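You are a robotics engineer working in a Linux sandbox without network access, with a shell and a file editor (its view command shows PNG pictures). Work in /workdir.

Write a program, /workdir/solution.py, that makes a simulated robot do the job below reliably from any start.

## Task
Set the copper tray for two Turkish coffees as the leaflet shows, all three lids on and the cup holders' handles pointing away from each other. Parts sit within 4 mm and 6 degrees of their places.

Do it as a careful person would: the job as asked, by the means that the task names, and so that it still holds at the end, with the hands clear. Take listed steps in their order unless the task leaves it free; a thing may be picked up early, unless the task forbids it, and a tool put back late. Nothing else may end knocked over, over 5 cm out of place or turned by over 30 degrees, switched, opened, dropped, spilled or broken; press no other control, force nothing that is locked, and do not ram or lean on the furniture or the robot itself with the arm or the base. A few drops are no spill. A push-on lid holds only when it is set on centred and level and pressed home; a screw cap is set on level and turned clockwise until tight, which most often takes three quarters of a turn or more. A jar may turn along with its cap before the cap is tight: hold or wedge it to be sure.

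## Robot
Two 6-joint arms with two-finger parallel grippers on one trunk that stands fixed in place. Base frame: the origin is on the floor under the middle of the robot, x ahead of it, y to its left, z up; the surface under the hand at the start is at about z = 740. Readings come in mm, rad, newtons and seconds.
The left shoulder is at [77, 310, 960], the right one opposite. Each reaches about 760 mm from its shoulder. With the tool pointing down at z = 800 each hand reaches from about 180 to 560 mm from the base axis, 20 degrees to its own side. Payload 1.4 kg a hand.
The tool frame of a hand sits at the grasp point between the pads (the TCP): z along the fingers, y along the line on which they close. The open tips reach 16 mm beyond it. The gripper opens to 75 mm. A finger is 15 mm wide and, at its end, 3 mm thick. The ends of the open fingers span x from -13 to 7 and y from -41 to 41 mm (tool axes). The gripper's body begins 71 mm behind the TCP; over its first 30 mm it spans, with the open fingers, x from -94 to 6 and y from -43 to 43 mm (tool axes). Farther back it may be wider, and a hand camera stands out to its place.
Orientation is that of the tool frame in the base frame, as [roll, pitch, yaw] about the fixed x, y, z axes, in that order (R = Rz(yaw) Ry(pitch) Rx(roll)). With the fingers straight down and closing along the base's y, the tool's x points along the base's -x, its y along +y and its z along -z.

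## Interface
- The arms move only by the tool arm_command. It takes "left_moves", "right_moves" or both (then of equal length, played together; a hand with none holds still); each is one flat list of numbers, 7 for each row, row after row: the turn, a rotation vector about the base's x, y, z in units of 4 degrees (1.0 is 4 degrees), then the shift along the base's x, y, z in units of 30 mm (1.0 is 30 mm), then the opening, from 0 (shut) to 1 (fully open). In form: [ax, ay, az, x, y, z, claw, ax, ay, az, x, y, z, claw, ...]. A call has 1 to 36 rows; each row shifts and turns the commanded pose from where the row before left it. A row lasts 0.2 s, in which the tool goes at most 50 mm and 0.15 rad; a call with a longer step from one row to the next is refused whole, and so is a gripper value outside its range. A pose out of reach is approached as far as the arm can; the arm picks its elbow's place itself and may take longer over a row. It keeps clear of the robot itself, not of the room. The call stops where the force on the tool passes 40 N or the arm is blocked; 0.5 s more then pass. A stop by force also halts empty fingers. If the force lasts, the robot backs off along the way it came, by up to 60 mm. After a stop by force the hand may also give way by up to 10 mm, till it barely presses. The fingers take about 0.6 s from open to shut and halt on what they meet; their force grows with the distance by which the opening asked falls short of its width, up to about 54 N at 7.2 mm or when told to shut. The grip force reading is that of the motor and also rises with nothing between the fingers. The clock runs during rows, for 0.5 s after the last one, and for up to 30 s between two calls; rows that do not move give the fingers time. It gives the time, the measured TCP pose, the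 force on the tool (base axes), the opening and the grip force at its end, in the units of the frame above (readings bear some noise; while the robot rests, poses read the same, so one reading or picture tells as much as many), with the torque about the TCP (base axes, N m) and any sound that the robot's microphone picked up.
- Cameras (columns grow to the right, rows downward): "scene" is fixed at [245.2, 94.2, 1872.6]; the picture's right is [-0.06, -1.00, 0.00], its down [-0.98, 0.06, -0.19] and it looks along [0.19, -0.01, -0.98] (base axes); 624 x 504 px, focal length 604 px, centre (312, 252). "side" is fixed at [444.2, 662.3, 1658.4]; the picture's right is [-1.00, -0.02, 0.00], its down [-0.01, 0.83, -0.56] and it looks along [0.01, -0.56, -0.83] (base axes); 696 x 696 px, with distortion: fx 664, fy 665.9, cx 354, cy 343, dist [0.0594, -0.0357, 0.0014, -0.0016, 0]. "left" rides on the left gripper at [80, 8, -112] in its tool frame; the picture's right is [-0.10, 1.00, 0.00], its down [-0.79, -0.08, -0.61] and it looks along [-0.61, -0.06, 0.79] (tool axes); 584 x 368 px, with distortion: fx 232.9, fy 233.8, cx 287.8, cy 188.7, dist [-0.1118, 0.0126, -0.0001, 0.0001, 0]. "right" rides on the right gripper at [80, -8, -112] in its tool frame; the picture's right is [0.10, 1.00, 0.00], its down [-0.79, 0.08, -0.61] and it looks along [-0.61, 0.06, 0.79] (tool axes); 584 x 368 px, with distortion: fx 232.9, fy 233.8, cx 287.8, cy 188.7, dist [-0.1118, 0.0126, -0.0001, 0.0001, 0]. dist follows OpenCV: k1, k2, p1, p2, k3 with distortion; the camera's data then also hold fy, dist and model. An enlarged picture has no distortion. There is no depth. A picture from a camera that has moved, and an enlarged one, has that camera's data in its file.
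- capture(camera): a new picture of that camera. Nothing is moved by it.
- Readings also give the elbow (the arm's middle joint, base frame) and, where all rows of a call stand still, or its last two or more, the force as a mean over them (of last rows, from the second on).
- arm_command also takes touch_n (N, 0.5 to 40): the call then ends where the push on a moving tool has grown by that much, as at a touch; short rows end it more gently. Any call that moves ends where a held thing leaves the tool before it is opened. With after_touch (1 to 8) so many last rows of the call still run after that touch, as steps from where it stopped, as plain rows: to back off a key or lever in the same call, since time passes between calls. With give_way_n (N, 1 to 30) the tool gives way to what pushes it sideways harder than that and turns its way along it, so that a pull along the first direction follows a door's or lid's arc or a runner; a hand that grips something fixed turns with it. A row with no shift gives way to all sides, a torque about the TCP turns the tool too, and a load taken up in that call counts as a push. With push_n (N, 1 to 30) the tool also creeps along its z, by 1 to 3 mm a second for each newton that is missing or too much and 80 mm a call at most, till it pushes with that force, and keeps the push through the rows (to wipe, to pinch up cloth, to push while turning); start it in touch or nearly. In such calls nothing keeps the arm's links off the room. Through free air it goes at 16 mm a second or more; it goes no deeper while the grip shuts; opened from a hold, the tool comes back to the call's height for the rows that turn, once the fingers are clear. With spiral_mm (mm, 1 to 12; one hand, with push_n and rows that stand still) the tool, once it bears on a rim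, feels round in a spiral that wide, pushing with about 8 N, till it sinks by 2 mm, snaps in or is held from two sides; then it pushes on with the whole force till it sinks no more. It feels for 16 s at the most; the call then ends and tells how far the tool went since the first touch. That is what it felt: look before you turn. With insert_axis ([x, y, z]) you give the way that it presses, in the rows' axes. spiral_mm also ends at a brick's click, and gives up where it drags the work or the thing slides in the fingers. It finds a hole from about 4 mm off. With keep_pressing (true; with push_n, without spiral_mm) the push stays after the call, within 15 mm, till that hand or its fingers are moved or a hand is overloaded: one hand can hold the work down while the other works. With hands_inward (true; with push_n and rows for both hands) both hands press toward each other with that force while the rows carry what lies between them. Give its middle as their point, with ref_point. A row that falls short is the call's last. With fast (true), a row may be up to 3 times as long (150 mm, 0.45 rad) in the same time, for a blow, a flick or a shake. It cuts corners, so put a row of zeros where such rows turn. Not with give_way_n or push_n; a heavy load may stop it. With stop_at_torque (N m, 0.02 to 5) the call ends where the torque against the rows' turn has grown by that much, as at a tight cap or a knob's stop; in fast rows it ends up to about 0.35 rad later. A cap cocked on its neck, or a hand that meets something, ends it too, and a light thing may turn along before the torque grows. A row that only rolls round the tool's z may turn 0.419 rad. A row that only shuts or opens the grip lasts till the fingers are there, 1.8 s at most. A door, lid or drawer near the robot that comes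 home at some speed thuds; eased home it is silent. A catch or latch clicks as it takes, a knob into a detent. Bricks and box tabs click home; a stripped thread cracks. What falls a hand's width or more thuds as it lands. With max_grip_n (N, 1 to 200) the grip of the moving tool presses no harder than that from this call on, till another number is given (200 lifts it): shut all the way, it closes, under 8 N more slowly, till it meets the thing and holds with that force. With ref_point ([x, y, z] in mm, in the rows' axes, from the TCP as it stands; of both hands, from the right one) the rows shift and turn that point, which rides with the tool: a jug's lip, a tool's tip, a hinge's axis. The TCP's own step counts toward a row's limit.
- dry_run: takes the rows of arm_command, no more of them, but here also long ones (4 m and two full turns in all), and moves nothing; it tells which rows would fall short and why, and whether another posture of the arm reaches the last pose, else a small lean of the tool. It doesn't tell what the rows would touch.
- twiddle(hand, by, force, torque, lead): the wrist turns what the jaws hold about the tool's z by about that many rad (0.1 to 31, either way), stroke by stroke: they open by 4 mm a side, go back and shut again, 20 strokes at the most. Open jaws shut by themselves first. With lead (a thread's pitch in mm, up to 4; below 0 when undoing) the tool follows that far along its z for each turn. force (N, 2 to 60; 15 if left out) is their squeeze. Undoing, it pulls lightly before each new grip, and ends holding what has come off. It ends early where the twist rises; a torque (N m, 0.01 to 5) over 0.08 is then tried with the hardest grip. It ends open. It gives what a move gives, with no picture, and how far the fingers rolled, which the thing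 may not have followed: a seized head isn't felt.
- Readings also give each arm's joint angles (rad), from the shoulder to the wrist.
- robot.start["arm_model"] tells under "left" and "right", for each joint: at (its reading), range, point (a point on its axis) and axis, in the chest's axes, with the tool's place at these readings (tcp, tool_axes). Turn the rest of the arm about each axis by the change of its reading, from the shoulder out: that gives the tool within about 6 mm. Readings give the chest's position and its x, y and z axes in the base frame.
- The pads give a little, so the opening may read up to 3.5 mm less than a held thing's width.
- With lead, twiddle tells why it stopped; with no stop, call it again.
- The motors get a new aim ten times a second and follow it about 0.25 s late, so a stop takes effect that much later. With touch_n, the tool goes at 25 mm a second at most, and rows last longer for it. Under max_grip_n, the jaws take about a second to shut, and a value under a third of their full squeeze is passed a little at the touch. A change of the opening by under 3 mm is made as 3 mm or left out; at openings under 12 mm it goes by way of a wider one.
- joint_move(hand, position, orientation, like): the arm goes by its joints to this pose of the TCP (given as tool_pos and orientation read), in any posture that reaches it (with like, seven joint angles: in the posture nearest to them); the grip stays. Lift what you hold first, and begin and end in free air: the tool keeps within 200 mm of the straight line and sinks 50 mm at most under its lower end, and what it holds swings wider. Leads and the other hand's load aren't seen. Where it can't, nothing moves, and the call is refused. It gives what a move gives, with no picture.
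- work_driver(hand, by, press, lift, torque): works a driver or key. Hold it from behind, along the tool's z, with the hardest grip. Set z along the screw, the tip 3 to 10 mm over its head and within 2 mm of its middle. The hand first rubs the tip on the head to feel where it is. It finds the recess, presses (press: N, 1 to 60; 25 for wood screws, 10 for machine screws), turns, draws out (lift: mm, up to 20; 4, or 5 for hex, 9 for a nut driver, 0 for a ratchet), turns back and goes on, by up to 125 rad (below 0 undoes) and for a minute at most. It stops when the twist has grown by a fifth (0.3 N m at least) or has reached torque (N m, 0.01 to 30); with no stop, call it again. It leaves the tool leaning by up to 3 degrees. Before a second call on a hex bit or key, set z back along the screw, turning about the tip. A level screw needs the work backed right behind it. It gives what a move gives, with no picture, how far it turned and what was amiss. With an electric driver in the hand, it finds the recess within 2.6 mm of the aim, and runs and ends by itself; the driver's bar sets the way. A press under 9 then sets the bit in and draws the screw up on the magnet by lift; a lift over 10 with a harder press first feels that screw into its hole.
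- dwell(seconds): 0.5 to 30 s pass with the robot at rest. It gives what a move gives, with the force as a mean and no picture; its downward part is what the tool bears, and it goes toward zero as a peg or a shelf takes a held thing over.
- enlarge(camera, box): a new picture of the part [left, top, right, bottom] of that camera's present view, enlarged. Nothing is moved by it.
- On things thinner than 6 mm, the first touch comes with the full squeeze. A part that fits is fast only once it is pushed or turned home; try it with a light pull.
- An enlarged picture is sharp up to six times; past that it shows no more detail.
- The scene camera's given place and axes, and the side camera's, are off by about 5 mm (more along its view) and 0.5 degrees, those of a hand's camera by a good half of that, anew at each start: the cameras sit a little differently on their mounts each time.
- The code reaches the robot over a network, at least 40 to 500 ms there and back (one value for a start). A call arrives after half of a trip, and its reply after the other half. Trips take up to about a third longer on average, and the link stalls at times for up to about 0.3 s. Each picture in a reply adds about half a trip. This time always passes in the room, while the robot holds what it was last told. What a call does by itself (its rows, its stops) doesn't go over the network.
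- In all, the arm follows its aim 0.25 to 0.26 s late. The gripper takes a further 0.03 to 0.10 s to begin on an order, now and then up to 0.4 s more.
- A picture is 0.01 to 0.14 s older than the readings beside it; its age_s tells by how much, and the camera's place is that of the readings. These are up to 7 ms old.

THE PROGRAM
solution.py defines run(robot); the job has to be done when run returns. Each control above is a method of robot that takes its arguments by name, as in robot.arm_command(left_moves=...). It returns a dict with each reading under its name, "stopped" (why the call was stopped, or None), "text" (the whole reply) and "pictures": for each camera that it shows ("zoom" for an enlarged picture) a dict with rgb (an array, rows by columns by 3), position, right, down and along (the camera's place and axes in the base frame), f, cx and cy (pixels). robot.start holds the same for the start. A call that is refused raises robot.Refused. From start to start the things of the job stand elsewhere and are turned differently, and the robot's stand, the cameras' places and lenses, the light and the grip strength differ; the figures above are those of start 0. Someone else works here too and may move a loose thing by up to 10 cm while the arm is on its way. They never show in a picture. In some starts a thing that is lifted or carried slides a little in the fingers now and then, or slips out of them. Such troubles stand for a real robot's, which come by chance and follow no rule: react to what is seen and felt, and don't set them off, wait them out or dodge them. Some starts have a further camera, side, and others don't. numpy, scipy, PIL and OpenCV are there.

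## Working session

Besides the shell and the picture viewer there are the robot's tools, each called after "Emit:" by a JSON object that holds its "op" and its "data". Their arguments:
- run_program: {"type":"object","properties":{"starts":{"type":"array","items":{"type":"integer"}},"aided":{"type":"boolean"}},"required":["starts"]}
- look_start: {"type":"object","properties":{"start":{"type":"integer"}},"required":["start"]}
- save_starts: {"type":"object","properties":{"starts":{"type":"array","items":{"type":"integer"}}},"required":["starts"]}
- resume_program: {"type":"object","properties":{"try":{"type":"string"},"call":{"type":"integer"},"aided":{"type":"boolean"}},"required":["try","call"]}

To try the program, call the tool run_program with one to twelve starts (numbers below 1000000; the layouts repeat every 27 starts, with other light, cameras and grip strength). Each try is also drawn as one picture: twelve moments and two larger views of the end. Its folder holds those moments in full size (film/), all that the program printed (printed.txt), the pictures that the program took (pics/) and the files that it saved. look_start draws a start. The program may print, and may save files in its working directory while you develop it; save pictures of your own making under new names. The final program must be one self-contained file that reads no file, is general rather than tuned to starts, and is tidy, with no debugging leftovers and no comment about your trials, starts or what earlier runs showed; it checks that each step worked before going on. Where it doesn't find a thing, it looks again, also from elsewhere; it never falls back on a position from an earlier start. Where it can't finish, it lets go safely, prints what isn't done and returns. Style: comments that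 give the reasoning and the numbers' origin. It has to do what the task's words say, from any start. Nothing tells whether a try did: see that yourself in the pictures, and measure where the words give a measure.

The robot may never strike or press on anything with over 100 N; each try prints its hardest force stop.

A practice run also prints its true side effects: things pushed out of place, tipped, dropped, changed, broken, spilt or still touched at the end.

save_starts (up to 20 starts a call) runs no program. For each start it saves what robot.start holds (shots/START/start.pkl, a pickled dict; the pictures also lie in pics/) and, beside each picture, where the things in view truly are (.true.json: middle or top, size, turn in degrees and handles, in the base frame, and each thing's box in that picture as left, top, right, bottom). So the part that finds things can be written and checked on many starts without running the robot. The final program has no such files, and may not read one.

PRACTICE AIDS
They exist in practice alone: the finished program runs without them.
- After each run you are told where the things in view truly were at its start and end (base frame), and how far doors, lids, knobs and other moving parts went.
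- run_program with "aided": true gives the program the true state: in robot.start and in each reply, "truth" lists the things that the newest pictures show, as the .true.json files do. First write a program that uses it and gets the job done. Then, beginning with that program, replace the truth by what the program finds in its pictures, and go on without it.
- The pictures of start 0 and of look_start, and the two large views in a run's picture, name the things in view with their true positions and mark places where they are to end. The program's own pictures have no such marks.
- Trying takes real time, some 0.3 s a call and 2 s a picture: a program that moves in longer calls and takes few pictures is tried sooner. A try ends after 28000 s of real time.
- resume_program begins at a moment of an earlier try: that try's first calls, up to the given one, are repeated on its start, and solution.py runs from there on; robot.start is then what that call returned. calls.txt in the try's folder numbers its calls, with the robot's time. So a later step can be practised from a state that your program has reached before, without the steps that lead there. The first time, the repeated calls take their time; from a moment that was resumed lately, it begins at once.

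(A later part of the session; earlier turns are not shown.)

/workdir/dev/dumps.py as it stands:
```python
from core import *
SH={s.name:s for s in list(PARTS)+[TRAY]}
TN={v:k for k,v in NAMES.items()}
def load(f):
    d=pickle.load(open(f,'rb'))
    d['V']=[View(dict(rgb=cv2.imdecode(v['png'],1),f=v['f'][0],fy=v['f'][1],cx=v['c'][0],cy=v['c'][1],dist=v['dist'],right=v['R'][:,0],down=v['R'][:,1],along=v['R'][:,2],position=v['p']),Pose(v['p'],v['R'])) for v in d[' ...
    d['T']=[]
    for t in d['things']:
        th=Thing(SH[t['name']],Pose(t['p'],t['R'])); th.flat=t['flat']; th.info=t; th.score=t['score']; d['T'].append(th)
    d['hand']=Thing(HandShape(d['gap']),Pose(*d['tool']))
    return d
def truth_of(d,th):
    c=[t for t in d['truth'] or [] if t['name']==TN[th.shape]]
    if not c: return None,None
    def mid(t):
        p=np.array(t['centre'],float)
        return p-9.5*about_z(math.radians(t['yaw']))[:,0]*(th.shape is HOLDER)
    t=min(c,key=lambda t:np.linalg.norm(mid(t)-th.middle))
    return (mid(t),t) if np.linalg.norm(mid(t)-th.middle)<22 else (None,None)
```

```bash
cd /workdir; cat parts/p7_job.py
```

```text
# ------------------------------------------------------------------ the job

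class Seat:
    """A place of the leaflet: on a ring of the tray, or on the part of another seat."""

    def __init__(self, table, shape, ring, below=None, height=TRAY.floor):
        self.table, self.shape, self.ring, self.below, self.height = table, shape, ring, below, height
        self.part = None

    @property
    def base(self):
        return self.below.part if self.below else self.table.tray

    @property
    def under(self):
        """The parts that bear this seat's, from the top down."""
        return [self.below.part] + self.below.under if self.below else []

    @property
    def centre(self):
        return self.table.tray.pose.out([*TRAY.rings[self.ring][:2], 0])

    @property
    def pose(self):
        """The holders' handles point along the tray, away from its middle."""
        p = (self.base.pose.p if self.below else self.centre) + self.height * UP
        return Pose(p, about_z(self.table.tray.pose.yaw + math.pi * (TRAY.rings[self.ring][0] < 0)))

    def errors(self, part):
        """How far the part is from sitting here: mm aside, and degrees of its handle."""
        twist = math.degrees(wrap(part.pose.yaw - self.pose.yaw)) if part.shape is HOLDER else 0.0
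        return np.linalg.norm((part.middle - self.pose.p)[:2]), abs(twist)

    def blocked_by(self, part):
        return self.shape.distance(self.pose.into(part.pose.out(part.shape.hull_points()))).min() < 3


def leaflet_steps(table):
    """The seats of the leaflet's steps 2 to 8; the tray of step 1 lies ready."""
    bowl = [Seat(table, BOWL, 'bowl')]
    saucers = [Seat(table, SAUCER, 'saucer' + end) for end in '-+']

    def onto(seats, shape, height):
        return [Seat(table, shape, seat.ring, seat, height) for seat in seats]
    holders = onto(saucers, HOLDER, 3.8)
    cups = onto(holders, CUP, 13.9)
    return [bowl, onto(bowl, BOWL_LID, 38.6), [Seat(table, GLASS, 'glass' + end) for end in '-+'],
            saucers, holders, cups, onto(cups, CUP_LID, 39.4)]


def unsure(part, level):
    """The covariance of a part that is known to about so many mm."""
    return spread_of(level, 0.01, 0.01, 1.5 * level) if part.flat else spread_of(level, level, 1.5 * level, 1.5 * level)


GRIP_FORCE = 20.0        # ample for parts of 100 g at most, and far from what would crack porcelain
TRIES = 25               # of mishaps, after which the job is given up
MOVES = 45               # twelve are needed when nothing has to be set down on the way


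class Job:
    def __init__(self, robot):
        self.robot, self.table, self.steps = robot, None, []
        self.arms = [Arm(robot, 1), Arm(robot, -1)]
        self.scene = View(robot.start['pictures']['scene'])
        self.stale = True              # the map has to be made anew before the next move
        self.mishaps = []              # those since a part was last set on its seat
        self.moves = 0

    @property
    def seats(self):
        return [seat for step in self.steps for seat in step]

    @property
    def riders(self):
        return [seat.part for seat in self.seats if seat.part]

    @property
    def loose_parts(self):
        return [part for part in self.table.parts if part not in self.riders]

    # -------------------------------------------------------------- going about

    def travel(self, arm, goal):
        for other in self.arms:
            if other is not arm:
                self.park(other)
        arm.follow(way_to(self.table, arm, goal))

    def park(self, arm):
        """Beside the table, where the arm hides nothing from the scene camera."""
        if not arm.parked:
            arm.follow(way_to(self.table, arm, Pose([150, 560 * arm.side, 1000], lean(1.2 * arm.side, 0))))
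            arm.parked = True

    # -------------------------------------------------------------- looking from above

    def survey(self):
        """Finds the tray and all the parts with the scene camera, and what it misses with the hands'."""
        for arm in self.arms:
            self.park(arm)
        w, h = (self.scene.size // 3).tolist()
        view = View(stitched([self.robot.enlarge(camera='scene', box=[i * w, j * h, i * w + w, j * h + h])
                              ['pictures']['zoom'] for i in range(3) for j in range(3)]))
        first = self.table is None
        if first:
            self.table = Table(Ground(view), find_tray(view))
            self.steps = leaflet_steps(self.table)
        else:
            self.table.ground = Ground(view)
            self.follow_tray(view)
            self.check_seats()
            self.check_loose_parts()
        for upright in (True, False):
            if self.table.missing():
                self.table.search(view, self.closer, upright)
        if first or any(seat.shape in self.table.missing() for seat in self.open_seats()):
            for arm in self.arms:
                self.scout(arm)
        self.stale = False

    def closer(self, point, half=70):
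        return enlarged(self.robot, 'scene', self.scene, point, half)

    def inspect(self):
        """Checks a finished step from above, with the arms out of the way."""
        for arm in self.arms:
            self.park(arm)
        self.follow_tray(self.closer(self.table.tray.middle, 190))
        self.check_seats()

    def follow_tray(self, view):
        """Fits the tray, and looks for it anew if it has been moved.  What stands on it goes along."""
        table, tray = self.table, Thing(TRAY, self.table.tray.pose)
        for anew in (False, True):
            if anew:
                tray = find_tray(view, like=table.tray)
            screens = [Thing(part.shape, tray.pose * table.tray.pose.inverse() * part.pose) for part in self.riders]
            fit([view], [tray], [loose(tray, 3, 0.01, 0.01, 1)], [6, 4, 2.5, 1.5], screens)
            if tray.score > FOUND:
                for part in self.riders:
                    part.pose = tray.pose * table.tray.pose.inverse() * part.pose
                table.tray.pose = tray.pose
                return
        raise Trouble('the tray is not found')

    def check_seats(self):
        """Frees the seats whose parts are off, and those that rest on them."""
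        for ring in TRAY.rings:
            stack, borne = [seat for seat in self.seats if seat.ring == ring and seat.part], False
            view = stack and self.closer(stack[-1].part.middle)
            for seat in stack[::-1]:
                # What bears a well seated part is in its place, but a holder may still be turned.
                if borne and seat.shape is not HOLDER or self.sits(seat, view, borne):
                    borne = True
                else:
                    for upper in stack[stack.index(seat):]:
                        upper.part = None
                    borne = False

    def check_loose_parts(self):
        """Forgets the parts that are no longer where they were."""
        table = self.table
        for part in self.loose_parts:
            zoom = self.closer(part.middle)
            if zoom.shows(part.middle, 40)[0]:
                if table.on_tray(part.middle):     # it may stand on another part, so its height is kept
                    fit([zoom], [part], [loose(part, 3, 0.3, 3, 5)], [5, 3, 1.5], table.parts)
                else:
                    table.rest(zoom, part, table.parts)
                if part.score < FOUND and (part.seen > 25 or not table.on_tray(part.middle)):
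                    table.parts.remove(part)
            elif part.doubted:
                table.parts.remove(part)

    def sits(self, seat, view, covered):
        """Whether the view shows the seat's part well seated.  From above, only a lid tells its tilt,
        by its knob; other parts that are not down in their places show it by standing aside."""
        part, known, lid = seat.part, seat.part.pose, seat.shape.knob is not None
        spread = spread_of(0.3 if covered else 2, 0.01, 4 if lid else 0.01, 4)
        fit([view], [part], [Freedom([part], part.middle, spread)], [5, 3, 2, 1.5], self.table.parts, step=2.0)
        aside, twist = seat.errors(part)
        part.flat = part.score > 0.3 and aside < 3.8 and twist < 5 and part.tilt < 4.5
        if part.flat:
            part.pose = Pose([*part.pose.p[:2], known.p[2]], about_z(part.pose.yaw))
        return part.flat

    # -------------------------------------------------------------- looking with a hand

    def scout(self, arm):
        """Looks for missing parts over the arm's half of the table, from the outer side inward."""
        table = self.table
        for bearing in np.radians([25, -15, -55]) * arm.side:
            if not table.missing():
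                return
            self.align(arm)
            p = shoulder(arm.side) + 270 * direction(bearing, math.pi / 2)
            self.travel(arm, Pose([*p[:2], 950], lean(bearing, -0.15)))
            ahead = np.array([*p[:2], TABLE]) + 150 * direction(bearing, math.pi / 2)
            self.look(arm, ahead, {}, astray=40)
            wide = arm.views(ahead, 75)[1]
            for upright in (True, False):
                if table.missing():
                    table.search(wide, lambda point: enlarged(self.robot, arm.name, wide, point, 70), upright,
                                 [Thing(HandShape(arm.gap), arm.tool)])

    def align(self, arm):
        """Before its first grasp an arm looks at its own fingers, and at the tray from two sides."""
        if arm.aligned:
            return
        toward = self.table.tray.middle - shoulder(arm.side)
        bearing = math.atan2(toward[1], toward[0])
        arm.opening = OPEN
        for reach, twist, tilt, height in ((340, 0.0, 0.0, 940), (430, -0.7 * arm.side, 0.3, 900)):
            p = shoulder(arm.side) + reach * direction(bearing - 0.25 * twist, math.pi / 2)
            self.travel(arm, Pose([*p[:2], height], lean(bearing + twist, tilt)))
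            arm.calibrated = arm.calibrated or arm.calibrate()
            if not self.look(arm, self.table.tray.middle, {}, astray=50):
                raise Trouble("the hand's camera doesn't find the tray")
        arm.aligned = True

    def look(self, arm, point, targets, astray=0):
        """Fits all that the hand's camera sees near the point.  That tells where the tool truly is,
        how it holds its load, and where the targets are: things, each with its covariance.
        The picture may be astray mm off the map."""
        views = arm.views(point, 75)
        agreed = self.match(arm, views, point, targets, astray) or self.match(arm, views, point, targets, astray + 15)
        for thing in {*targets, arm.held} - {None, self.table.tray, *self.riders}:
            # It may have been mapped from afar, or have slid in the fingers; then one rim can pass for another.
            held = thing is arm.held
            if thing.score < FOUND + 0.2 * held and seek(
                    views[0], thing, [Thing(HandShape(arm.gap), arm.tool)] + self.table.parts, held and arm.tool):
                if held:
                    arm.grip = arm.tool.inverse() * thing.pose
                agreed = self.match(arm, views, point, targets, 0)
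        return agreed

    def match(self, arm, views, point, targets, astray):
        table, load = self.table, [arm.held] if arm.held else []
        hand = Thing(HandShape(arm.gap), arm.tool)
        arm.update()
        for view in views:
            view.pose = arm.tool * arm.mount
        near = [thing for thing in table.things if thing not in load and (
            thing in targets or max(np.linalg.norm(thing.middle - point) - 170 - 2 * astray,
                                    np.linalg.norm(thing.middle - views[0].pose.p) - 360 - astray) < thing.shape.bound)]
        group, before = [table.tray] + self.riders, {thing: thing.pose for thing in table.things}
        eye = arm.freedom([hand] + views + load)
        freedoms = [eye, Freedom(group, table.tray.middle, spread_of(1.5, 0.01, 0.01, 0.3))]
        for thing in near + load:
            if thing in load:                      # if it slides, it slides down
                freedoms.append(Freedom(load, arm.tool.p, targets.get(thing, spread_of(0.6, 2, 2.5, 2.5))))
            elif thing in targets and thing is not table.tray:
                freedoms.append(Freedom([thing], thing.middle, targets[thing]))
            elif thing not in group:
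                freedoms.append(Freedom([thing], thing.middle, unsure(thing, 2)))
        screens = [hand] + near + load
        if astray and near:
            turn_onto(eye, views[1], near, screens, astray)
        doubt = max(math.sqrt(np.trace(f.covariance[:3, :3]) / 3 + 100 ** 2 * f.covariance[3, 3] * (f is eye))
                    for f in freedoms)
        fit(views, near + load, freedoms, np.geomspace(np.clip(2.5 * doubt, 4, 10), 1.5, 5), screens)
        if load and arm.held.score > FOUND:
            arm.grip = hand.pose.inverse() * arm.held.pose
        agreed = sum((thing.score - 0.35) * thing.seen for thing in near) > -5
        for thing, pose in before.items():
            if not (agreed and (thing in targets or thing in group)):
                thing.pose = pose
        arm.update()
        if agreed:
            arm.learn(eye)
            for thing in near:                     # each is doubted once; the scene camera has the last word
                if (thing.seen > 40 and thing.score < 0.2 and thing not in targets and not thing.doubted
                        and np.linalg.norm(thing.middle - views[0].pose.p) < 300):
                    thing.doubted = self.stale = True
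        return agreed

    # -------------------------------------------------------------- choosing what to do

    def choose(self, seats):
        """The next move of a step, and its seat.  Each of two like parts goes to the seat that
        suits both best.  What is in the way is put aside first."""
        shape = seats[0].shape
        parts = [part for part in self.loose_parts if part.shape is shape]
        for seat in seats:
            for part in sorted(self.loose_parts, key=lambda part: -part.middle[2]):
                if seat.blocked_by(part):
                    if part.shape is not shape:
                        return self.aside(part), None
                    parts, seats = [part], [seat]
        if not parts:
            raise Trouble(f'no {shape.name} is found')
        for relays in (False, True):
            moves = {(part, seat): first_move(self.table, self.arms, part, seat.pose, relays)
                     for part in parts for seat in seats}
            pairs = min((list(zip(parts, order)) for order in (seats, seats[::-1])),
                        key=lambda pairs: sum(min(moves[pair].cost, 99) for pair in pairs))
            part, seat = min(pairs, key=lambda pair: moves[pair].cost)
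            if moves[part, seat].cost < RELAY + 2:
                break
        if self.topmost(part) is not part:
            return self.aside(part), None
        if np.isfinite(moves[part, seat].cost):
            return moves[part, seat], seat
        near = sorted(self.loose_parts, key=lambda other: np.linalg.norm(other.middle - part.middle))[1:5]
        for others in [[other] for other in near] + [near]:
            if others and np.isfinite(first_move(self.table.without(others), self.arms, part, seat.pose).cost):
                return self.aside(others[0]), None
        raise Trouble(f'no grasp takes the {shape.name} to its place')

    def topmost(self, part):
        """The highest of the parts that stand in or on this one, or itself."""
        return max((other for other in self.loose_parts
                    if np.linalg.norm((other.middle - part.middle)[:2]) < part.shape.radius - 5),
                   key=lambda other: other.middle[2])

    def aside(self, part):
        move = first_move(self.table, self.arms, self.topmost(part), None)
        if not np.isfinite(move.cost):
            raise Trouble(f'a {move.part.shape.name} is in the way and cannot be moved')
        return move

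    # -------------------------------------------------------------- taking and setting down

    def take(self, move):
        arm, part, hold = move.arm, move.part, HOLDS[move.part.shape]
        shy = 3.0 * (part.shape is CUP and self.table.on_tray(part.middle))      # or its holder may come along

        def over(distance):
            pose = part.pose * move.stance.open * move.grip
            return pose.shifted(distance * away(part.shape, pose.R) + shy * UP)

        def find(level):
            if not self.look(arm, part.middle, {part: unsure(part, level)}) or part.score < FOUND or self.stale:
                part.doubted = True
                raise Trouble(f'the {part.shape.name} or a thing near it is not where it was')
        arm.opening, arm.busy_with = opening_for(part.shape, part.pose), part.shape
        self.travel(arm, over(HOVER))
        find(4)
        arm.line(over(20), 12)
        find(2)
        arm.line(over(0), 7)
        find(1.5)
        for _ in range(7):
            miss = over(0).p - arm.tool.p
            if np.linalg.norm(miss[:2]) > 1.2 or abs(miss @ arm.tool.R[:, 1]) > 0.7 and part.shape is not SAUCER:
                arm.trim(arm.tool.p, miss, np.zeros(3))
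            elif abs(miss[2]) > 1.5:
                arm.line(arm.tool.shifted(miss), 4)
        grip, held_at = arm.tool.inverse() * part.pose, part.pose * move.stance.shut * move.grip
        arm.fingers(0, max_grip_n=GRIP_FORCE)
        if not hold.fits(arm.gap):
            raise Trouble(f'the fingers closed to {arm.gap:.0f} mm on the {part.shape.name}')
        if part.shape is SAUCER:                           # the pinch turns its wall between the pads
            grip = Pose(move.grip.inverse().p + [grip.p[0] - (move.stance.open * move.grip).inverse().p[0], 0, 0],
                        move.grip.R.T)
        grip.p[1] = move.grip.inverse().p[1]               # the fingers draw it to their middle
        arm.held, arm.grip, arm.source, part.flat = part, grip, part.pose, False
        arm.line(held_at.shifted((15 + hold.entry) * UP), 8)
        self.look(arm, part.middle, {part: spread_of(2.5 if part.shape is SAUCER else 1.2, 2.5, 5, 5)})
        if part.score < FOUND:
            raise Trouble(f'the {part.shape.name} does not sit in the fingers as it should')

    def stance_for(self, arm, place):
        """The best stance for letting the load go at that place, and its cost."""
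        part = arm.held
        stances = TURNS[:1] if part.shape is HOLDER else stances_of(part.shape)
        costs = grasp_costs(self.table, arm, part, place, [arm.grip.inverse()], HOLDS[part.shape].narrow, stances)[0]
        return costs.min(), stances[costs.argmin()]

    def put(self, arm, seat, relay=None):
        """Sets the load on its seat, or down on the table at the relay pose."""
        part, hold = arm.held, HOLDS[arm.held.shape]
        cost, stance = self.stance_for(arm, relay or seat.pose)
        if not np.isfinite(cost):
            raise Trouble(f'the {part.shape.name} cannot be set down as it is held')
        axes = ((relay or seat.pose) * stance.shut).R @ arm.grip.R.T
        # A tipped saucer goes down 4 mm short, so that the far edge of its foot lands well inside
        # the ring, and is then slid on till that edge all but touches the ring.
        ahead = -((relay or seat.pose) * stance.shut).R[:, 1] * [1, 1, 0] * (stance.slant > 0 and not relay)

        def place(on=-4.0):
            return ((relay or seat.pose) * stance.shut).shifted(on * ahead)

        def over(height):
            """The tool's pose that has the load so high over its place.  A round part may have any turn."""
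            goal, R = place(), axes @ arm.grip.R
            if part.shape is not HOLDER:
                goal = Pose(goal.p, swing(R[:, 2], goal.axis) @ R)
            return goal.shifted(height * UP) * arm.grip.inverse()

        def off(on=-4.0):
            miss = place(on).p - part.pose.p
            return np.linalg.norm(miss[:2]), -miss[2], math.degrees(np.linalg.norm(turn_of(over(0).R @ arm.tool.R.T)))

        def trim(on=-4.0):
            for _ in range(3):
                if off(on)[0] > 0.7 or off(on)[2] > 1:
                    arm.trim(part.pose.p, place(on).p - part.pose.p, turn_of(over(0).R @ arm.tool.R.T))

        def look(base=0.2):
            targets = {} if relay else {thing: spread_of(base, 0.01, 0.01, 0.01) for thing in seat.under}
            seen = self.look(arm, part.middle if relay else (part.pose.p + place().p) / 2 + 10 * UP, targets)
            if not relay and (not seen or part.score < 0.35):
                raise Trouble(f'the {part.shape.name} or its place is not seen')
        self.travel(arm, over(hold.entry + 30))
        look(base=1.5)
        for attempt in range(4):
            arm.line(over(hold.entry), 8)
            for _ in range(3):
                look(base=0.5 if attempt else 0.2)
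                aside, above, askew = off()
                if aside < (4 if relay else 1.5 if ahead.any() else 1) and (relay or askew < 1.5):
                    break
                if above < hold.entry - 3:
                    arm.line(over(hold.entry), 8)
                trim()
            # The aim lies 3 mm too deep, which the soft arm turns into a push of a newton or two.
            arm.line(arm.tool.shifted(place().p - part.pose.p - 3 * UP), 5, learn=False)
            if ahead.any():
                arm.line(arm.tool.shifted(place(0.8).p - part.pose.p - 2 * UP), 2, learn=False)
            look()
            if ahead.any() and off(0.8)[0] > 1.2:
                trim(0.8)
                look()
            aside, above, askew = off(0.8)
            # The steeper the camera looks down, the less it tells of heights.
            down = above < 1.8 + 2 * unit(part.middle - (arm.tool * arm.mount).p)[2] ** 2
            if down and (relay or aside < 2.2 and askew < 3):
                break
        else:
            if above > 7 and not relay:
                raise Trouble(f'the {part.shape.name} does not go down into its place')
        # The plays of a stack may add up to more than is allowed; a low part can draw it back to the middle.
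        if not relay and part.shape in (HOLDER, CUP) and np.linalg.norm((seat.centre - part.pose.p)[:2]) > 2:
            arm.trim(part.pose.p, 0.7 * (seat.centre - part.pose.p), np.zeros(3))
        self.let_go(arm, stance)
        under = {} if relay else {thing: spread_of(0.7, 0.01, 0.01, 1) for thing in seat.under}
        self.look(arm, part.middle, {part: spread_of(2, 1.5, 3, 3), **under})
        settled = part.score > 0.35 and part.tilt < 3.6 and abs(part.pose.p[2] - (relay or seat.pose).p[2]) < 7
        if settled:
            part.flat, part.pose = True, part.shape.resting(part.middle, (relay or seat.pose).p[2], part.pose.yaw)
        arm.line(arm.tool.shifted(25 * away(part.shape, arm.tool.R)), 12)
        arm.busy_with = None
        if not self.look(arm, part.middle, {part: unsure(part, 1.5)}) or part.score < 0.35:
            part.doubted = True
            raise Trouble(f'the {part.shape.name} is not where it was set down')
        if not relay:
            aside, twist = seat.errors(part)
            if settled and aside < 3.8 and twist < 4:
                seat.part, self.mishaps = part, []

    @staticmethod
    def let_go(arm, stance):
        """Opens the fingers and draws them back.  A saucer's rim rides down on the lower finger."""
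        part, grip, arm.held = arm.held, arm.grip, None
        arm.fingers(HOLDS[part.shape].narrow)
        if stance.slant:
            part.pose = part.pose * stance.shut.inverse()
            arm.line(part.pose * stance.open * grip.inverse(), 4, learn=False)
        arm.line(arm.tool.shifted(20 * away(part.shape, arm.tool.R)), 7, learn=False)

    # -------------------------------------------------------------- the whole of it

    def free_hands(self):
        """After a mishap: sets down what is still held, and draws the hands back."""
        for arm in self.arms:
            if arm.held:
                arm.fingers(0)
                if HOLDS[arm.held.shape].fits(arm.gap):
                    arm.line(arm.tool.shifted(10 * UP), 8, learn=False)
                    places = [pose * stance.open for pose in relay_poses(self.table, arm.held)
                              for stance in (TURNS[::6] if arm.held.shape is HOLDER else TURNS[:1])] or [arm.source]
                    self.put(arm, None, min(places, key=lambda pose: self.stance_for(arm, pose)[0]
                                            + np.linalg.norm(pose.p - arm.tool.p) / 200))
                else:                                      # it has slipped out, and may lie anywhere
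                    self.table.parts.remove(arm.held)
                    arm.held = None
            if arm.busy_with:
                arm.fingers(HOLDS[arm.busy_with].narrow)
                arm.line(arm.tool.shifted(40 * away(arm.busy_with, arm.tool.R)), 10, learn=False)
                arm.busy_with = None

    def open_seats(self):
        """The empty seats of the first step that isn't done."""
        return next((seats for step in self.steps if (seats := [seat for seat in step if not seat.part])), [])

    def work(self):
        """Goes on till a look from above finds every part on its seat."""
        while self.moves < MOVES:
            if self.stale:
                self.survey()
            seats = self.open_seats()
            if not seats:
                return
            move, seat = self.choose(seats)
            if not move.arm.aligned:
                self.align(move.arm)
                continue
            self.moves += 1
            self.take(move)
            self.put(move.arm, seat, move.relay)
            if all(seat.part for seat in seats) and not self.stale:
                self.inspect()

    def give_up(self):
        """Leaves nothing in the hands, and the hands clear of the table."""
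        for action in (self.free_hands, *(partial(self.park, arm) for arm in self.arms)):
            with suppress(Trouble, self.robot.Refused):
                action()


def run(robot):
    job = Job(robot)
    for _ in range(TRIES):
        try:
            job.free_hands()
            job.work()
            break
        except (Trouble, robot.Refused) as trouble:
            print('Trouble:', trouble)
            job.stale = True
            job.mishaps.append(str(trouble))
            if len(job.mishaps) > 6:
                break
            if len(job.mishaps) % 3 == 0:          # the arms' idea of their own places may be at fault
                for arm in job.arms:
                    arm.forget()
    job.give_up()
    undone = [seat.shape.name for seat in job.seats if not seat.part]
    print('Not done: ' + ', '.join(undone) if undone or not job.seats else 'Done: the tray is set.')
```

```bash
cd /workdir; cat parts/p4_table.py; cat dev/t23.py
```

```text
# ------------------------------------------------------------------ the map of the table

PARTS = {BOWL: 1, BOWL_LID: 1, GLASS: 2, SAUCER: 2, HOLDER: 2, CUP: 2, CUP_LID: 2}     # from the leaflet
FOUND = 0.45         # a part in plain view scores 0.5 to 0.95, its outline on a bare place under 0.35


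class Ground:
    """Heights of all that isn't a part, in cells of 4 mm: the table, the boards, the cloth,
    the leaflet and the robot's own bench."""

    cell, corner, shape = 4.0, np.array([60.0, -800.0]), (235, 400)

    def __init__(self, view):
        self.x, self.y = (np.indices(self.shape) + 0.5) * self.cell + self.corner[:, None, None]
        points = np.c_[self.x.ravel(), self.y.ravel(), np.full(self.x.size, TABLE + BOARD / 2)]
        uv = view.project(points)[0].reshape(*self.shape, 2)
        shown = view.shows(points, 3).reshape(self.shape)
        data = view.sample(cv2.blur(view.data, (5, 5)), uv)
        # Hues count from the wood's, which fills most of the middle of the table.
        middle = shown & (self.x > 200) & (self.x < 700) & (np.abs(self.y) < 500)
        green = np.where(shown, np.percentile(data[middle, 1], 55) - data[..., 1], 0)
        # The boards are 0.5 greener than it, the cloth about 1; it may go on outside the picture.
        cloth = cv2.morphologyEx(np.uint8(green > 0.76), cv2.MORPH_OPEN, np.ones((7, 7)))
        cloth = cv2.morphologyEx(cloth, cv2.MORPH_CLOSE, np.ones((7, 7)))
        cloth |= cv2.dilate(cloth, np.ones((21, 21))) & np.uint8(~shown)
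        self.heights = np.full(self.shape, TABLE, np.float32)
        teal = np.where(shown & (cloth == 0), np.clip(green / 0.2 - 1.8, -1, 1), 0).astype(np.float32)
        for _ in range(2):
            board = self.find_board(teal)
            self.heights[board] = TABLE + BOARD
            teal[board] = -1
        # The heap of cloth is up to 100 mm high and falls off toward its border.
        inside = cv2.distanceTransform(cv2.dilate(cloth, np.ones((3, 3))), cv2.DIST_L2, 3) * self.cell
        self.heights = np.maximum(self.heights, TABLE + np.minimum(2.5 * inside, 100))
        self.heights = np.maximum(self.heights, TABLE + self.find_leaflet(view, uv, shown & (cloth == 0)))
        self.heights[self.x < 168] = 880                  # the bench that the arms stand on
        self.levels = np.arange(TABLE + 2, 1040, self.cell)
        self.aside = np.array([cv2.distanceTransform(np.uint8(self.heights < z), cv2.DIST_L2, 3).clip(0, 99)
                               for z in self.levels]) * self.cell - self.cell / 2
        step = cv2.morphologyEx(self.heights.astype(np.float32), cv2.MORPH_GRADIENT, np.ones((2, 2)))
        self.level_for = cv2.distanceTransform(np.uint8(step < 1), cv2.DIST_L2, 3) * self.cell

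    def find_board(self, teal):
        """The cells of the rectangle of 220 by 290 mm that holds the most teal and has the least round it."""
        best, area = 0.25, np.zeros(self.shape, bool)
        u, v = (np.indices((101, 101)) - 50) * self.cell
        for yaw in np.radians(np.arange(0, 180, 1.5)):
            def beyond(u, v):
                return np.maximum(np.abs(u * math.cos(yaw) + v * math.sin(yaw)) - 145,
                                  np.abs(v * math.cos(yaw) - u * math.sin(yaw)) - 110)
            d = beyond(u, v)
            kernel = np.clip(-d / 3, -1, 1) * (d < 12) * np.where(d < -12, 0.2, 1)
            scores = cv2.filter2D(teal, -1, np.float32(kernel / np.abs(kernel).sum()), borderType=cv2.BORDER_CONSTANT)
            at = np.unravel_index(scores.argmax(), self.shape)
            if scores[at] > best:
                best, area = scores[at], beyond(self.x - self.x[at], self.y - self.y[at]) < 0
        return area

    def find_leaflet(self, view, uv, shown):
        """Heights of the leaflet: the one large patch of fine print.  It leans back by 37 degrees
        from its lower edge, which lies up to 40 mm before the print."""
        strokes = cv2.morphologyEx(np.ascontiguousarray(view.data[..., 0]), cv2.MORPH_BLACKHAT, np.ones((7, 7)))
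        strokes = view.sample(cv2.dilate(np.float32(strokes > 0.2), np.ones((5, 5))), uv)
        behind = shown & (self.x > 600) & (cv2.dilate(self.heights, np.ones((9, 9))) < TABLE + 1)
        dense = cv2.morphologyEx(np.uint8(cv2.blur(strokes * behind, (21, 21)) > 0.15), cv2.MORPH_CLOSE, np.ones((9, 1)))
        count, labels, stats, _ = cv2.connectedComponentsWithStats(cv2.morphologyEx(dense, cv2.MORPH_OPEN, np.ones((9, 31))))
        if count < 2:
            return 0
        patch = labels == 1 + stats[1:, cv2.CC_STAT_AREA].argmax()
        front = np.percentile(self.x[patch], 2)
        sides = self.y[patch & (self.x < front + 100)]
        across = (self.y > sides.min() - 25) & (self.y < sides.max() + 25)
        return np.clip((self.x - front + 25) / math.tan(math.radians(37)), 0, 280) * across

    def index(self, points):
        cells = ((np.asarray(points)[..., :2] - self.corner) / self.cell).astype(np.intp)
        return np.clip(cells[..., 0], 0, self.shape[0] - 1), np.clip(cells[..., 1], 0, self.shape[1] - 1)

    def distance(self, points):
        i, j = self.index(points)
        level = np.clip((points[..., 2] - TABLE) / self.cell, 0, len(self.levels) - 1).astype(np.intp)
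        above = points[..., 2] - self.heights[i, j]
        return np.where(above < 0, above, np.minimum(above, self.aside[level, i, j]))

    def support(self, point, radius):
        """The height that a foot of this radius stands on, and whether that is sure to be level."""
        at = self.index(point)
        if self.level_for[at] > radius + 6 and self.heights[at] < TABLE + BOARD + 1:
            return float(self.heights[at]), True
        return TABLE + BOARD / 2, False


def find_tray(view, like=None):
    """The tray in the scene picture.  Its rim gives the place.  The rings tell which way round it
    is; if they are covered, it is taken to lie about like before."""
    top = view.facing(np.array([480.0, 50.0, TABLE + 8]), 480, 0.5, along=-UP)
    finder, guesses = Finder(top), []
    for yaw in np.radians(np.arange(0, 180, 3)):
        rows = Thing(TRAY, Pose([480, 50, TABLE], about_z(yaw))).edges(top.pose.p, 2.5)
        score, shift = finder.best(rows[rows[:, 9] == PLAIN], 95)[0]
        guesses.append((score, yaw, top.ray_to(top.size / 2 + shift, TABLE + 8)))
    trays = []
    for _, yaw, point in sorted(guesses, key=lambda g: -g[0])[:3]:
        for flip in (0, math.pi):
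            if like is None or math.cos(yaw + flip - like.pose.yaw) >= 0:
                tray = Thing(TRAY, Pose([*point[:2], TABLE], about_z(yaw + flip)))
                fit([view], [tray], [loose(tray, 8, 0.1, 0.05, 4)], [8, 5, 3, 2])
                trays.append(tray)
    return max(trays, key=lambda tray: tray.score + tray.gold)


def turn_to_handle(views, holder, screens):
    """Turns a holder about its axis till the handle lies on the picture's."""
    start, scores = holder.pose, []
    angles = np.radians(np.arange(0, 360, 5))
    for angle in angles:
        holder.pose = start * Pose(R=about_z(angle))
        rows = holder.edges(views[0].pose.p, 3.0, screens, handle_only=True)
        rows = rows[views[0].shows(rows[:, :3], 3)]
        _, offset, strength, _ = views[0].measure(rows, 3.0) if len(rows) else (0, np.zeros((0, 1)), 0, 0)
        scores.append((strength * np.exp(-0.5 * (offset / 1.5) ** 2)).max(axis=1).sum() / (len(rows) + 6))
    holder.pose = start * Pose(R=about_z(angles[np.argmax(scores)]))


def attitudes(shape, upright):
    """(azimuth, tilt) to look for: standing, also on a board's edge; or every other way to rest."""
    if upright:
        return [(0.0, 0.0)] + [(a, math.radians(18)) for a in np.arange(6) * math.pi / 3]
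    return [(a, tilt) for tilt in {round(t * 5) / 5 for t in shape.rests if t > 0.5}
            for a in (np.arange(24) * math.pi / 12 if tilt < 3 else [0.0])]


def guesses(view, point, reach, shapes, upright, count=1):
    """The best places of the shapes' outlines within reach of a point, as (score, part)."""
    finder, found = Finder(view.facing(point, reach + 54, 1.0)), []
    for shape in shapes:
        for azimuth, tilt in attitudes(shape, upright):
            part = Thing(shape, shape.resting(point, TABLE + BOARD / 2, azimuth, tilt))
            height = part.middle[2]
            part.pose = part.pose.shifted(point - part.middle)
            for score, shift in finder.best(part.edges(view.pose.p, 5.0, with_handle=False), 54, count):
                middle = finder.view.ray_to(finder.view.size / 2 + shift, height)
                found.append((score, Thing(shape, part.pose.shifted(middle - point))))
    return sorted(found, key=lambda guess: -guess[0])


def seek(view, part, screens, tool=None):
    """Looks for a part within 20 mm of where it should show, and tells whether it fits clearly better
    elsewhere.  One that a tool holds may also have swung about the line between the pads."""
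    start, before, finder = part.pose, part.score, Finder(view.facing(part.middle, 80, 1.0))
    found = []
    for angle in np.radians([0, -12, 12, -25, 25] if tool else [0]):
        part.pose = start.turned(turn(angle * tool.R[:, 1]), tool.p) if tool else start
        shift = finder.best(part.edges(view.pose.p, 4.0, screens), 60)[0][1]
        shift = finder.view.pose.R[:, :2] @ shift
        ray, held_by = unit(part.middle - view.pose.p), tool.R[:, 1] if tool else UP
        if abs(ray @ held_by) > 0.3:               # it stays between the pads, or on what it stands on
            shift -= ray * (shift @ held_by) / (ray @ held_by)
        part.pose = part.pose.shifted(shift)
        fit([view], [part], [loose(part, 4, 4, 7, 7) if tool or not part.flat else loose(part, 4, 0.1, 0.1, 10)],
            [5, 3, 2, 1.5], screens)
        found.append((part.score, part.pose))
    score, pose = max(found, key=lambda f: f[0])
    part.score, part.pose = (score, pose) if score > before + 0.08 else (before, start)
    return part.pose is pose


def turn_onto(eye, view, things, screens, astray):
    """Turns a hand's camera till its picture, which may be astray mm off, roughly agrees with the map."""
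    rows = np.vstack([thing.edges(view.pose.p, 4.0, screens) for thing in things])
    rows = rows[view.shows(rows[:, :3], 10)]
    if len(rows):
        finder = Finder(view.facing(rows[:, :3].mean(axis=0), 210 + astray, 1.0))
        (_, shift), roll = max(((finder.best(rows, 210, 1, roll)[0], roll)
                                for roll in np.radians(np.arange(-(astray // 7), astray // 7 + 1))),
                               key=lambda found: found[0][0])
        angle = finder.view.pose.R @ [*(shift[::-1] * [1, -1] / finder.view.f), -roll]
        eye.apply(np.r_[np.cross(angle, eye.pivot - view.pose.p), angle])


class Table:
    """Where the tray and the parts are believed to be."""

    def __init__(self, ground, tray, parts=()):
        self.ground, self.tray, self.parts = ground, tray, list(parts)

    def without(self, parts):
        return Table(self.ground, self.tray, [part for part in self.parts if part not in parts])

    @property
    def things(self):
        return [self.tray] + self.parts

    def missing(self):
        return [shape for shape, count in PARTS.items() if sum(p.shape is shape for p in self.parts) < count]

    def on_tray(self, point, margin=0.0):
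        return bool(np.all(np.abs(self.tray.pose.into(point)[:2]) < TRAY.half + margin))

    def support(self, part):
        point, radius = (part.pose.p, part.shape.foot) if part.tilt < 35 else (part.middle, part.shape.bound)
        if self.on_tray(point, radius):
            return TABLE + TRAY.floor + 1, False
        return self.ground.support(point, radius)

    def clearance(self, balls, radii, skip=()):
        """The least gap between anything on the table and each set of balls (..., n, 3)."""
        gaps = self.ground.distance(balls)
        low, high = balls.reshape(-1, 3).min(axis=0), balls.reshape(-1, 3).max(axis=0)
        for thing in self.things:
            middle, reach = thing.middle, thing.shape.bound + 70
            if thing not in skip and np.all((middle > low - reach) & (middle < high + reach)):
                near = np.sum((balls - middle) ** 2, axis=-1) < reach ** 2
                gaps[near] = np.minimum(gaps[near], thing.shape.distance(thing.pose.into(balls[near])))
        return (gaps - radii).min(axis=-1)

    def rest(self, view, part, screens):
        """Fits a part that rests on something.  A far camera can't tell its height, so the part is
        slid along the line of sight till it touches what the map has under it.  Gives its merit."""
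        for reaches in ([5, 3], [2.5, 1.5]):
            height, level = self.support(part)
            part.flat = level and part.tilt < 8
            ray = part.middle - view.pose.p
            part.pose = part.pose.shifted(ray * (height + part.shape.drop(part.pose.R) - part.pose.p[2]) / ray[2])
            if part.flat:
                part.pose = part.pose.turned(swing(part.pose.axis, UP), part.middle)
                part.pose.p[2] = height
            freedom = loose(part, 5, 0.2, 0.2) if part.flat else loose(part, 5, 1.5, 10)
            fit([view], [part], [freedom], reaches, screens, with_handle=False)
        if part.shape is HOLDER and part.score > 0.35:
            turn_to_handle([view], part, screens)
        fit([view], [part], [loose(part, 2, 0.2, 0.2 if part.flat else 4, 4)], [1.5, 1], screens, step=2.0)
        # On a level place a part hardly ever stands aslant.
        return part.score + 0.5 * part.gold - 0.12 * (level and 8 < part.tilt < 35)

    def search(self, view, closer, upright, screens=()):
        """Looks for the missing parts in a picture, patch by patch.  closer(point) gives an enlarged
        picture of a likely spot; the spot goes to the shape that fits it best."""
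        found, spots = [], []
        # Within 3.5 degrees of a patch's middle a part looks much the same.
        half = 0.06 * (view.pose.p[2] - TABLE) + 12
        for x in np.arange(200 + half, 860 + half, 2 * half):
            for y in np.arange(-640 + half, 720 + half, 2 * half):
                point = np.array([x, y, TABLE + 30])
                if view.shows(point + half * np.array([[1, 1, 0], [1, -1, 0], [-1, 1, 0], [-1, -1, 0]]), 8).any():
                    found += guesses(view, point, 1.25 * half, self.missing(), upright, 2)
        for score, guess in sorted(found, key=lambda g: -g[0]):
            if score < 0.25 or len(spots) > 24 or not self.missing():
                break
            if (guess.shape in self.missing() and view.shows(guess.middle, 10)[0]
                    and self.ground.distance(guess.middle) > -25 and not self.taken(guess, view)
                    and all(np.linalg.norm(guess.middle - spot) > 20 for spot in spots)):
                spots.append(guess.middle)
                self.identify(closer(guess.middle), guess.middle, upright, self.parts + list(screens))

    def identify(self, view, point, upright, screens):
        """Adds the part that shows near the point, if it is one that is missing."""
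        found = guesses(view, point, 20, PARTS, True) + ([] if upright else guesses(view, point, 20, self.missing(), False))
        tried = {}
        for score, part in sorted(found, key=lambda g: -g[0] - 0.05 * (g[1].tilt < 1)):
            rivals = sum(t.shape is part.shape and t.lying == part.lying for t in tried)
            if rivals < 3 and score > 0.6 * found[0][0]:
                tried[part] = self.rest(view, part, screens)
        part = max(tried, key=tried.get, default=None)
        if part and min(part.score, part.gold) > FOUND and part.shape in self.missing() and not self.taken(part, view):
            self.parts.append(part)

    def taken(self, part, view):
        """Whether a known part, or one of the tray's gold rings, shows where this one is guessed."""
        if any(np.linalg.norm(p.middle - part.middle) < 0.6 * (p.shape.radius + part.shape.radius) for p in self.parts):
            return True
        rows, eye = part.edges(view.pose.p, 5.0), self.tray.pose.into(view.pose.p)
        rays = self.tray.pose.into(rows[rows[:, 9] != PLAIN, :3]) - eye
        on_floor = (eye + rays * (TRAY.ring_z - eye[2]) / rays[:, 2:])[:, :2]
        return any(np.sum(np.abs(np.linalg.norm(on_floor - (x, y), axis=1) - r) < 3) > 0.38 * len(rays)
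                   for x, y, r in TRAY.rings.values())
from dumps import *
import json
def curve(view,holder,screens,angles,tol=1.0,base=0.35):
    start,out=holder.pose,[]
    for angle in angles:
        holder.pose=start*Pose(R=about_z(angle))
        rows=holder.edges(view.pose.p,3.0,screens,handle_only=True); rows=rows[view.shows(rows[:,:3],3)]
        if not len(rows): out.append((0,0)); continue
        _,offset,strength,_=view.measure(rows,3.0)
        out.append((((strength*np.exp(-0.5*(offset/tol)**2)).max(axis=1)-base).sum(),len(rows)))
    holder.pose=start
    return np.array(out)
A=np.radians(np.arange(-180,180,2.5))
def report(tag,view,h,screens,true):
    c=curve(view,h,screens,A); d=np.degrees(wrap(A+h.pose.yaw-math.radians(true))); near=np.abs(d)<6
    k=np.argmax(np.where(near,c[:,0],-99)); o=np.argmax(np.where(np.abs(d)>10,c[:,0],-99))
    return f'{tag} true {c[k,0]:.1f}/{c[k,1]:.0f}@{d[k]:.0f} other {c[o,0]:.1f}/{c[o,1]:.0f}@{d[o]:.0f}',c[k,0],c[o,0]
if __name__=='__main__':
  if sys.argv[1]=='scene':
    fs=sorted(glob.glob('/workdir/runs/029_start1/pics/*_zoom.png'),key=lambda f:int(f.split('/')[-1].split('_')[0]))
    for lo,hi,dump,true in ((615,645,132,13),(770,800,158,24),(820,850,179,24),(950,975,209,30),(1000,1030,220,30),(1100,1120,241,30)):
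        d=load(f'/workdir/runs/029_start1/dump/{dump:03d}.pkl'); h=[t for t in d['T'] if t.shape is HOLDER][1]
        T=[t for t in d['T'] if not t.info['held']]
        for f in fs:
            if lo<=int(f.split('/')[-1].split('_')[0])<=hi:
                j=json.load(open(f.replace('.png','.json')))
                if j['position'][2]<1500 or j['f']<2500: continue
                v=View(dict(j,rgb=cv2.imread(f)[...,::-1].copy()))
                if np.linalg.norm(v.project(h.middle)[0][0]-v.size/2)<60:
                    fit([v],[h],[loose(h,2,.01,.01,.01)],[5,3,1.5],T,with_handle=False)
                    print(report(f[-13:],v,h,T,true)[0])
  else:
    R=[]
    for f in sorted(glob.glob('/workdir/runs/02[79]*/dump/*.pkl'))[::3]:
        d=pickle.load(open(f,'rb'))
        if not any(t['name']=='holder' and (t['held'] or t['target']) for t in d['things']): continue
        d=load(f)
        for h in d['T']:
            if h.shape is HOLDER and (h.info['held'] or h.info['target']) and h.tilt<10:
                p,t=truth_of(d,h)
                if t:
                    s,a,b=report(f[14:],d['V'][0],h,[d['hand']]+[x for x in d['T'] if x.info['fitted']],t['yaw']); R.append((a,b))
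                    if b>1.5 or a<0: print(s,flush=True)
    R=np.array(R); print(len(R),np.percentile(R,[0,10,25,50,90,100],axis=0))
```

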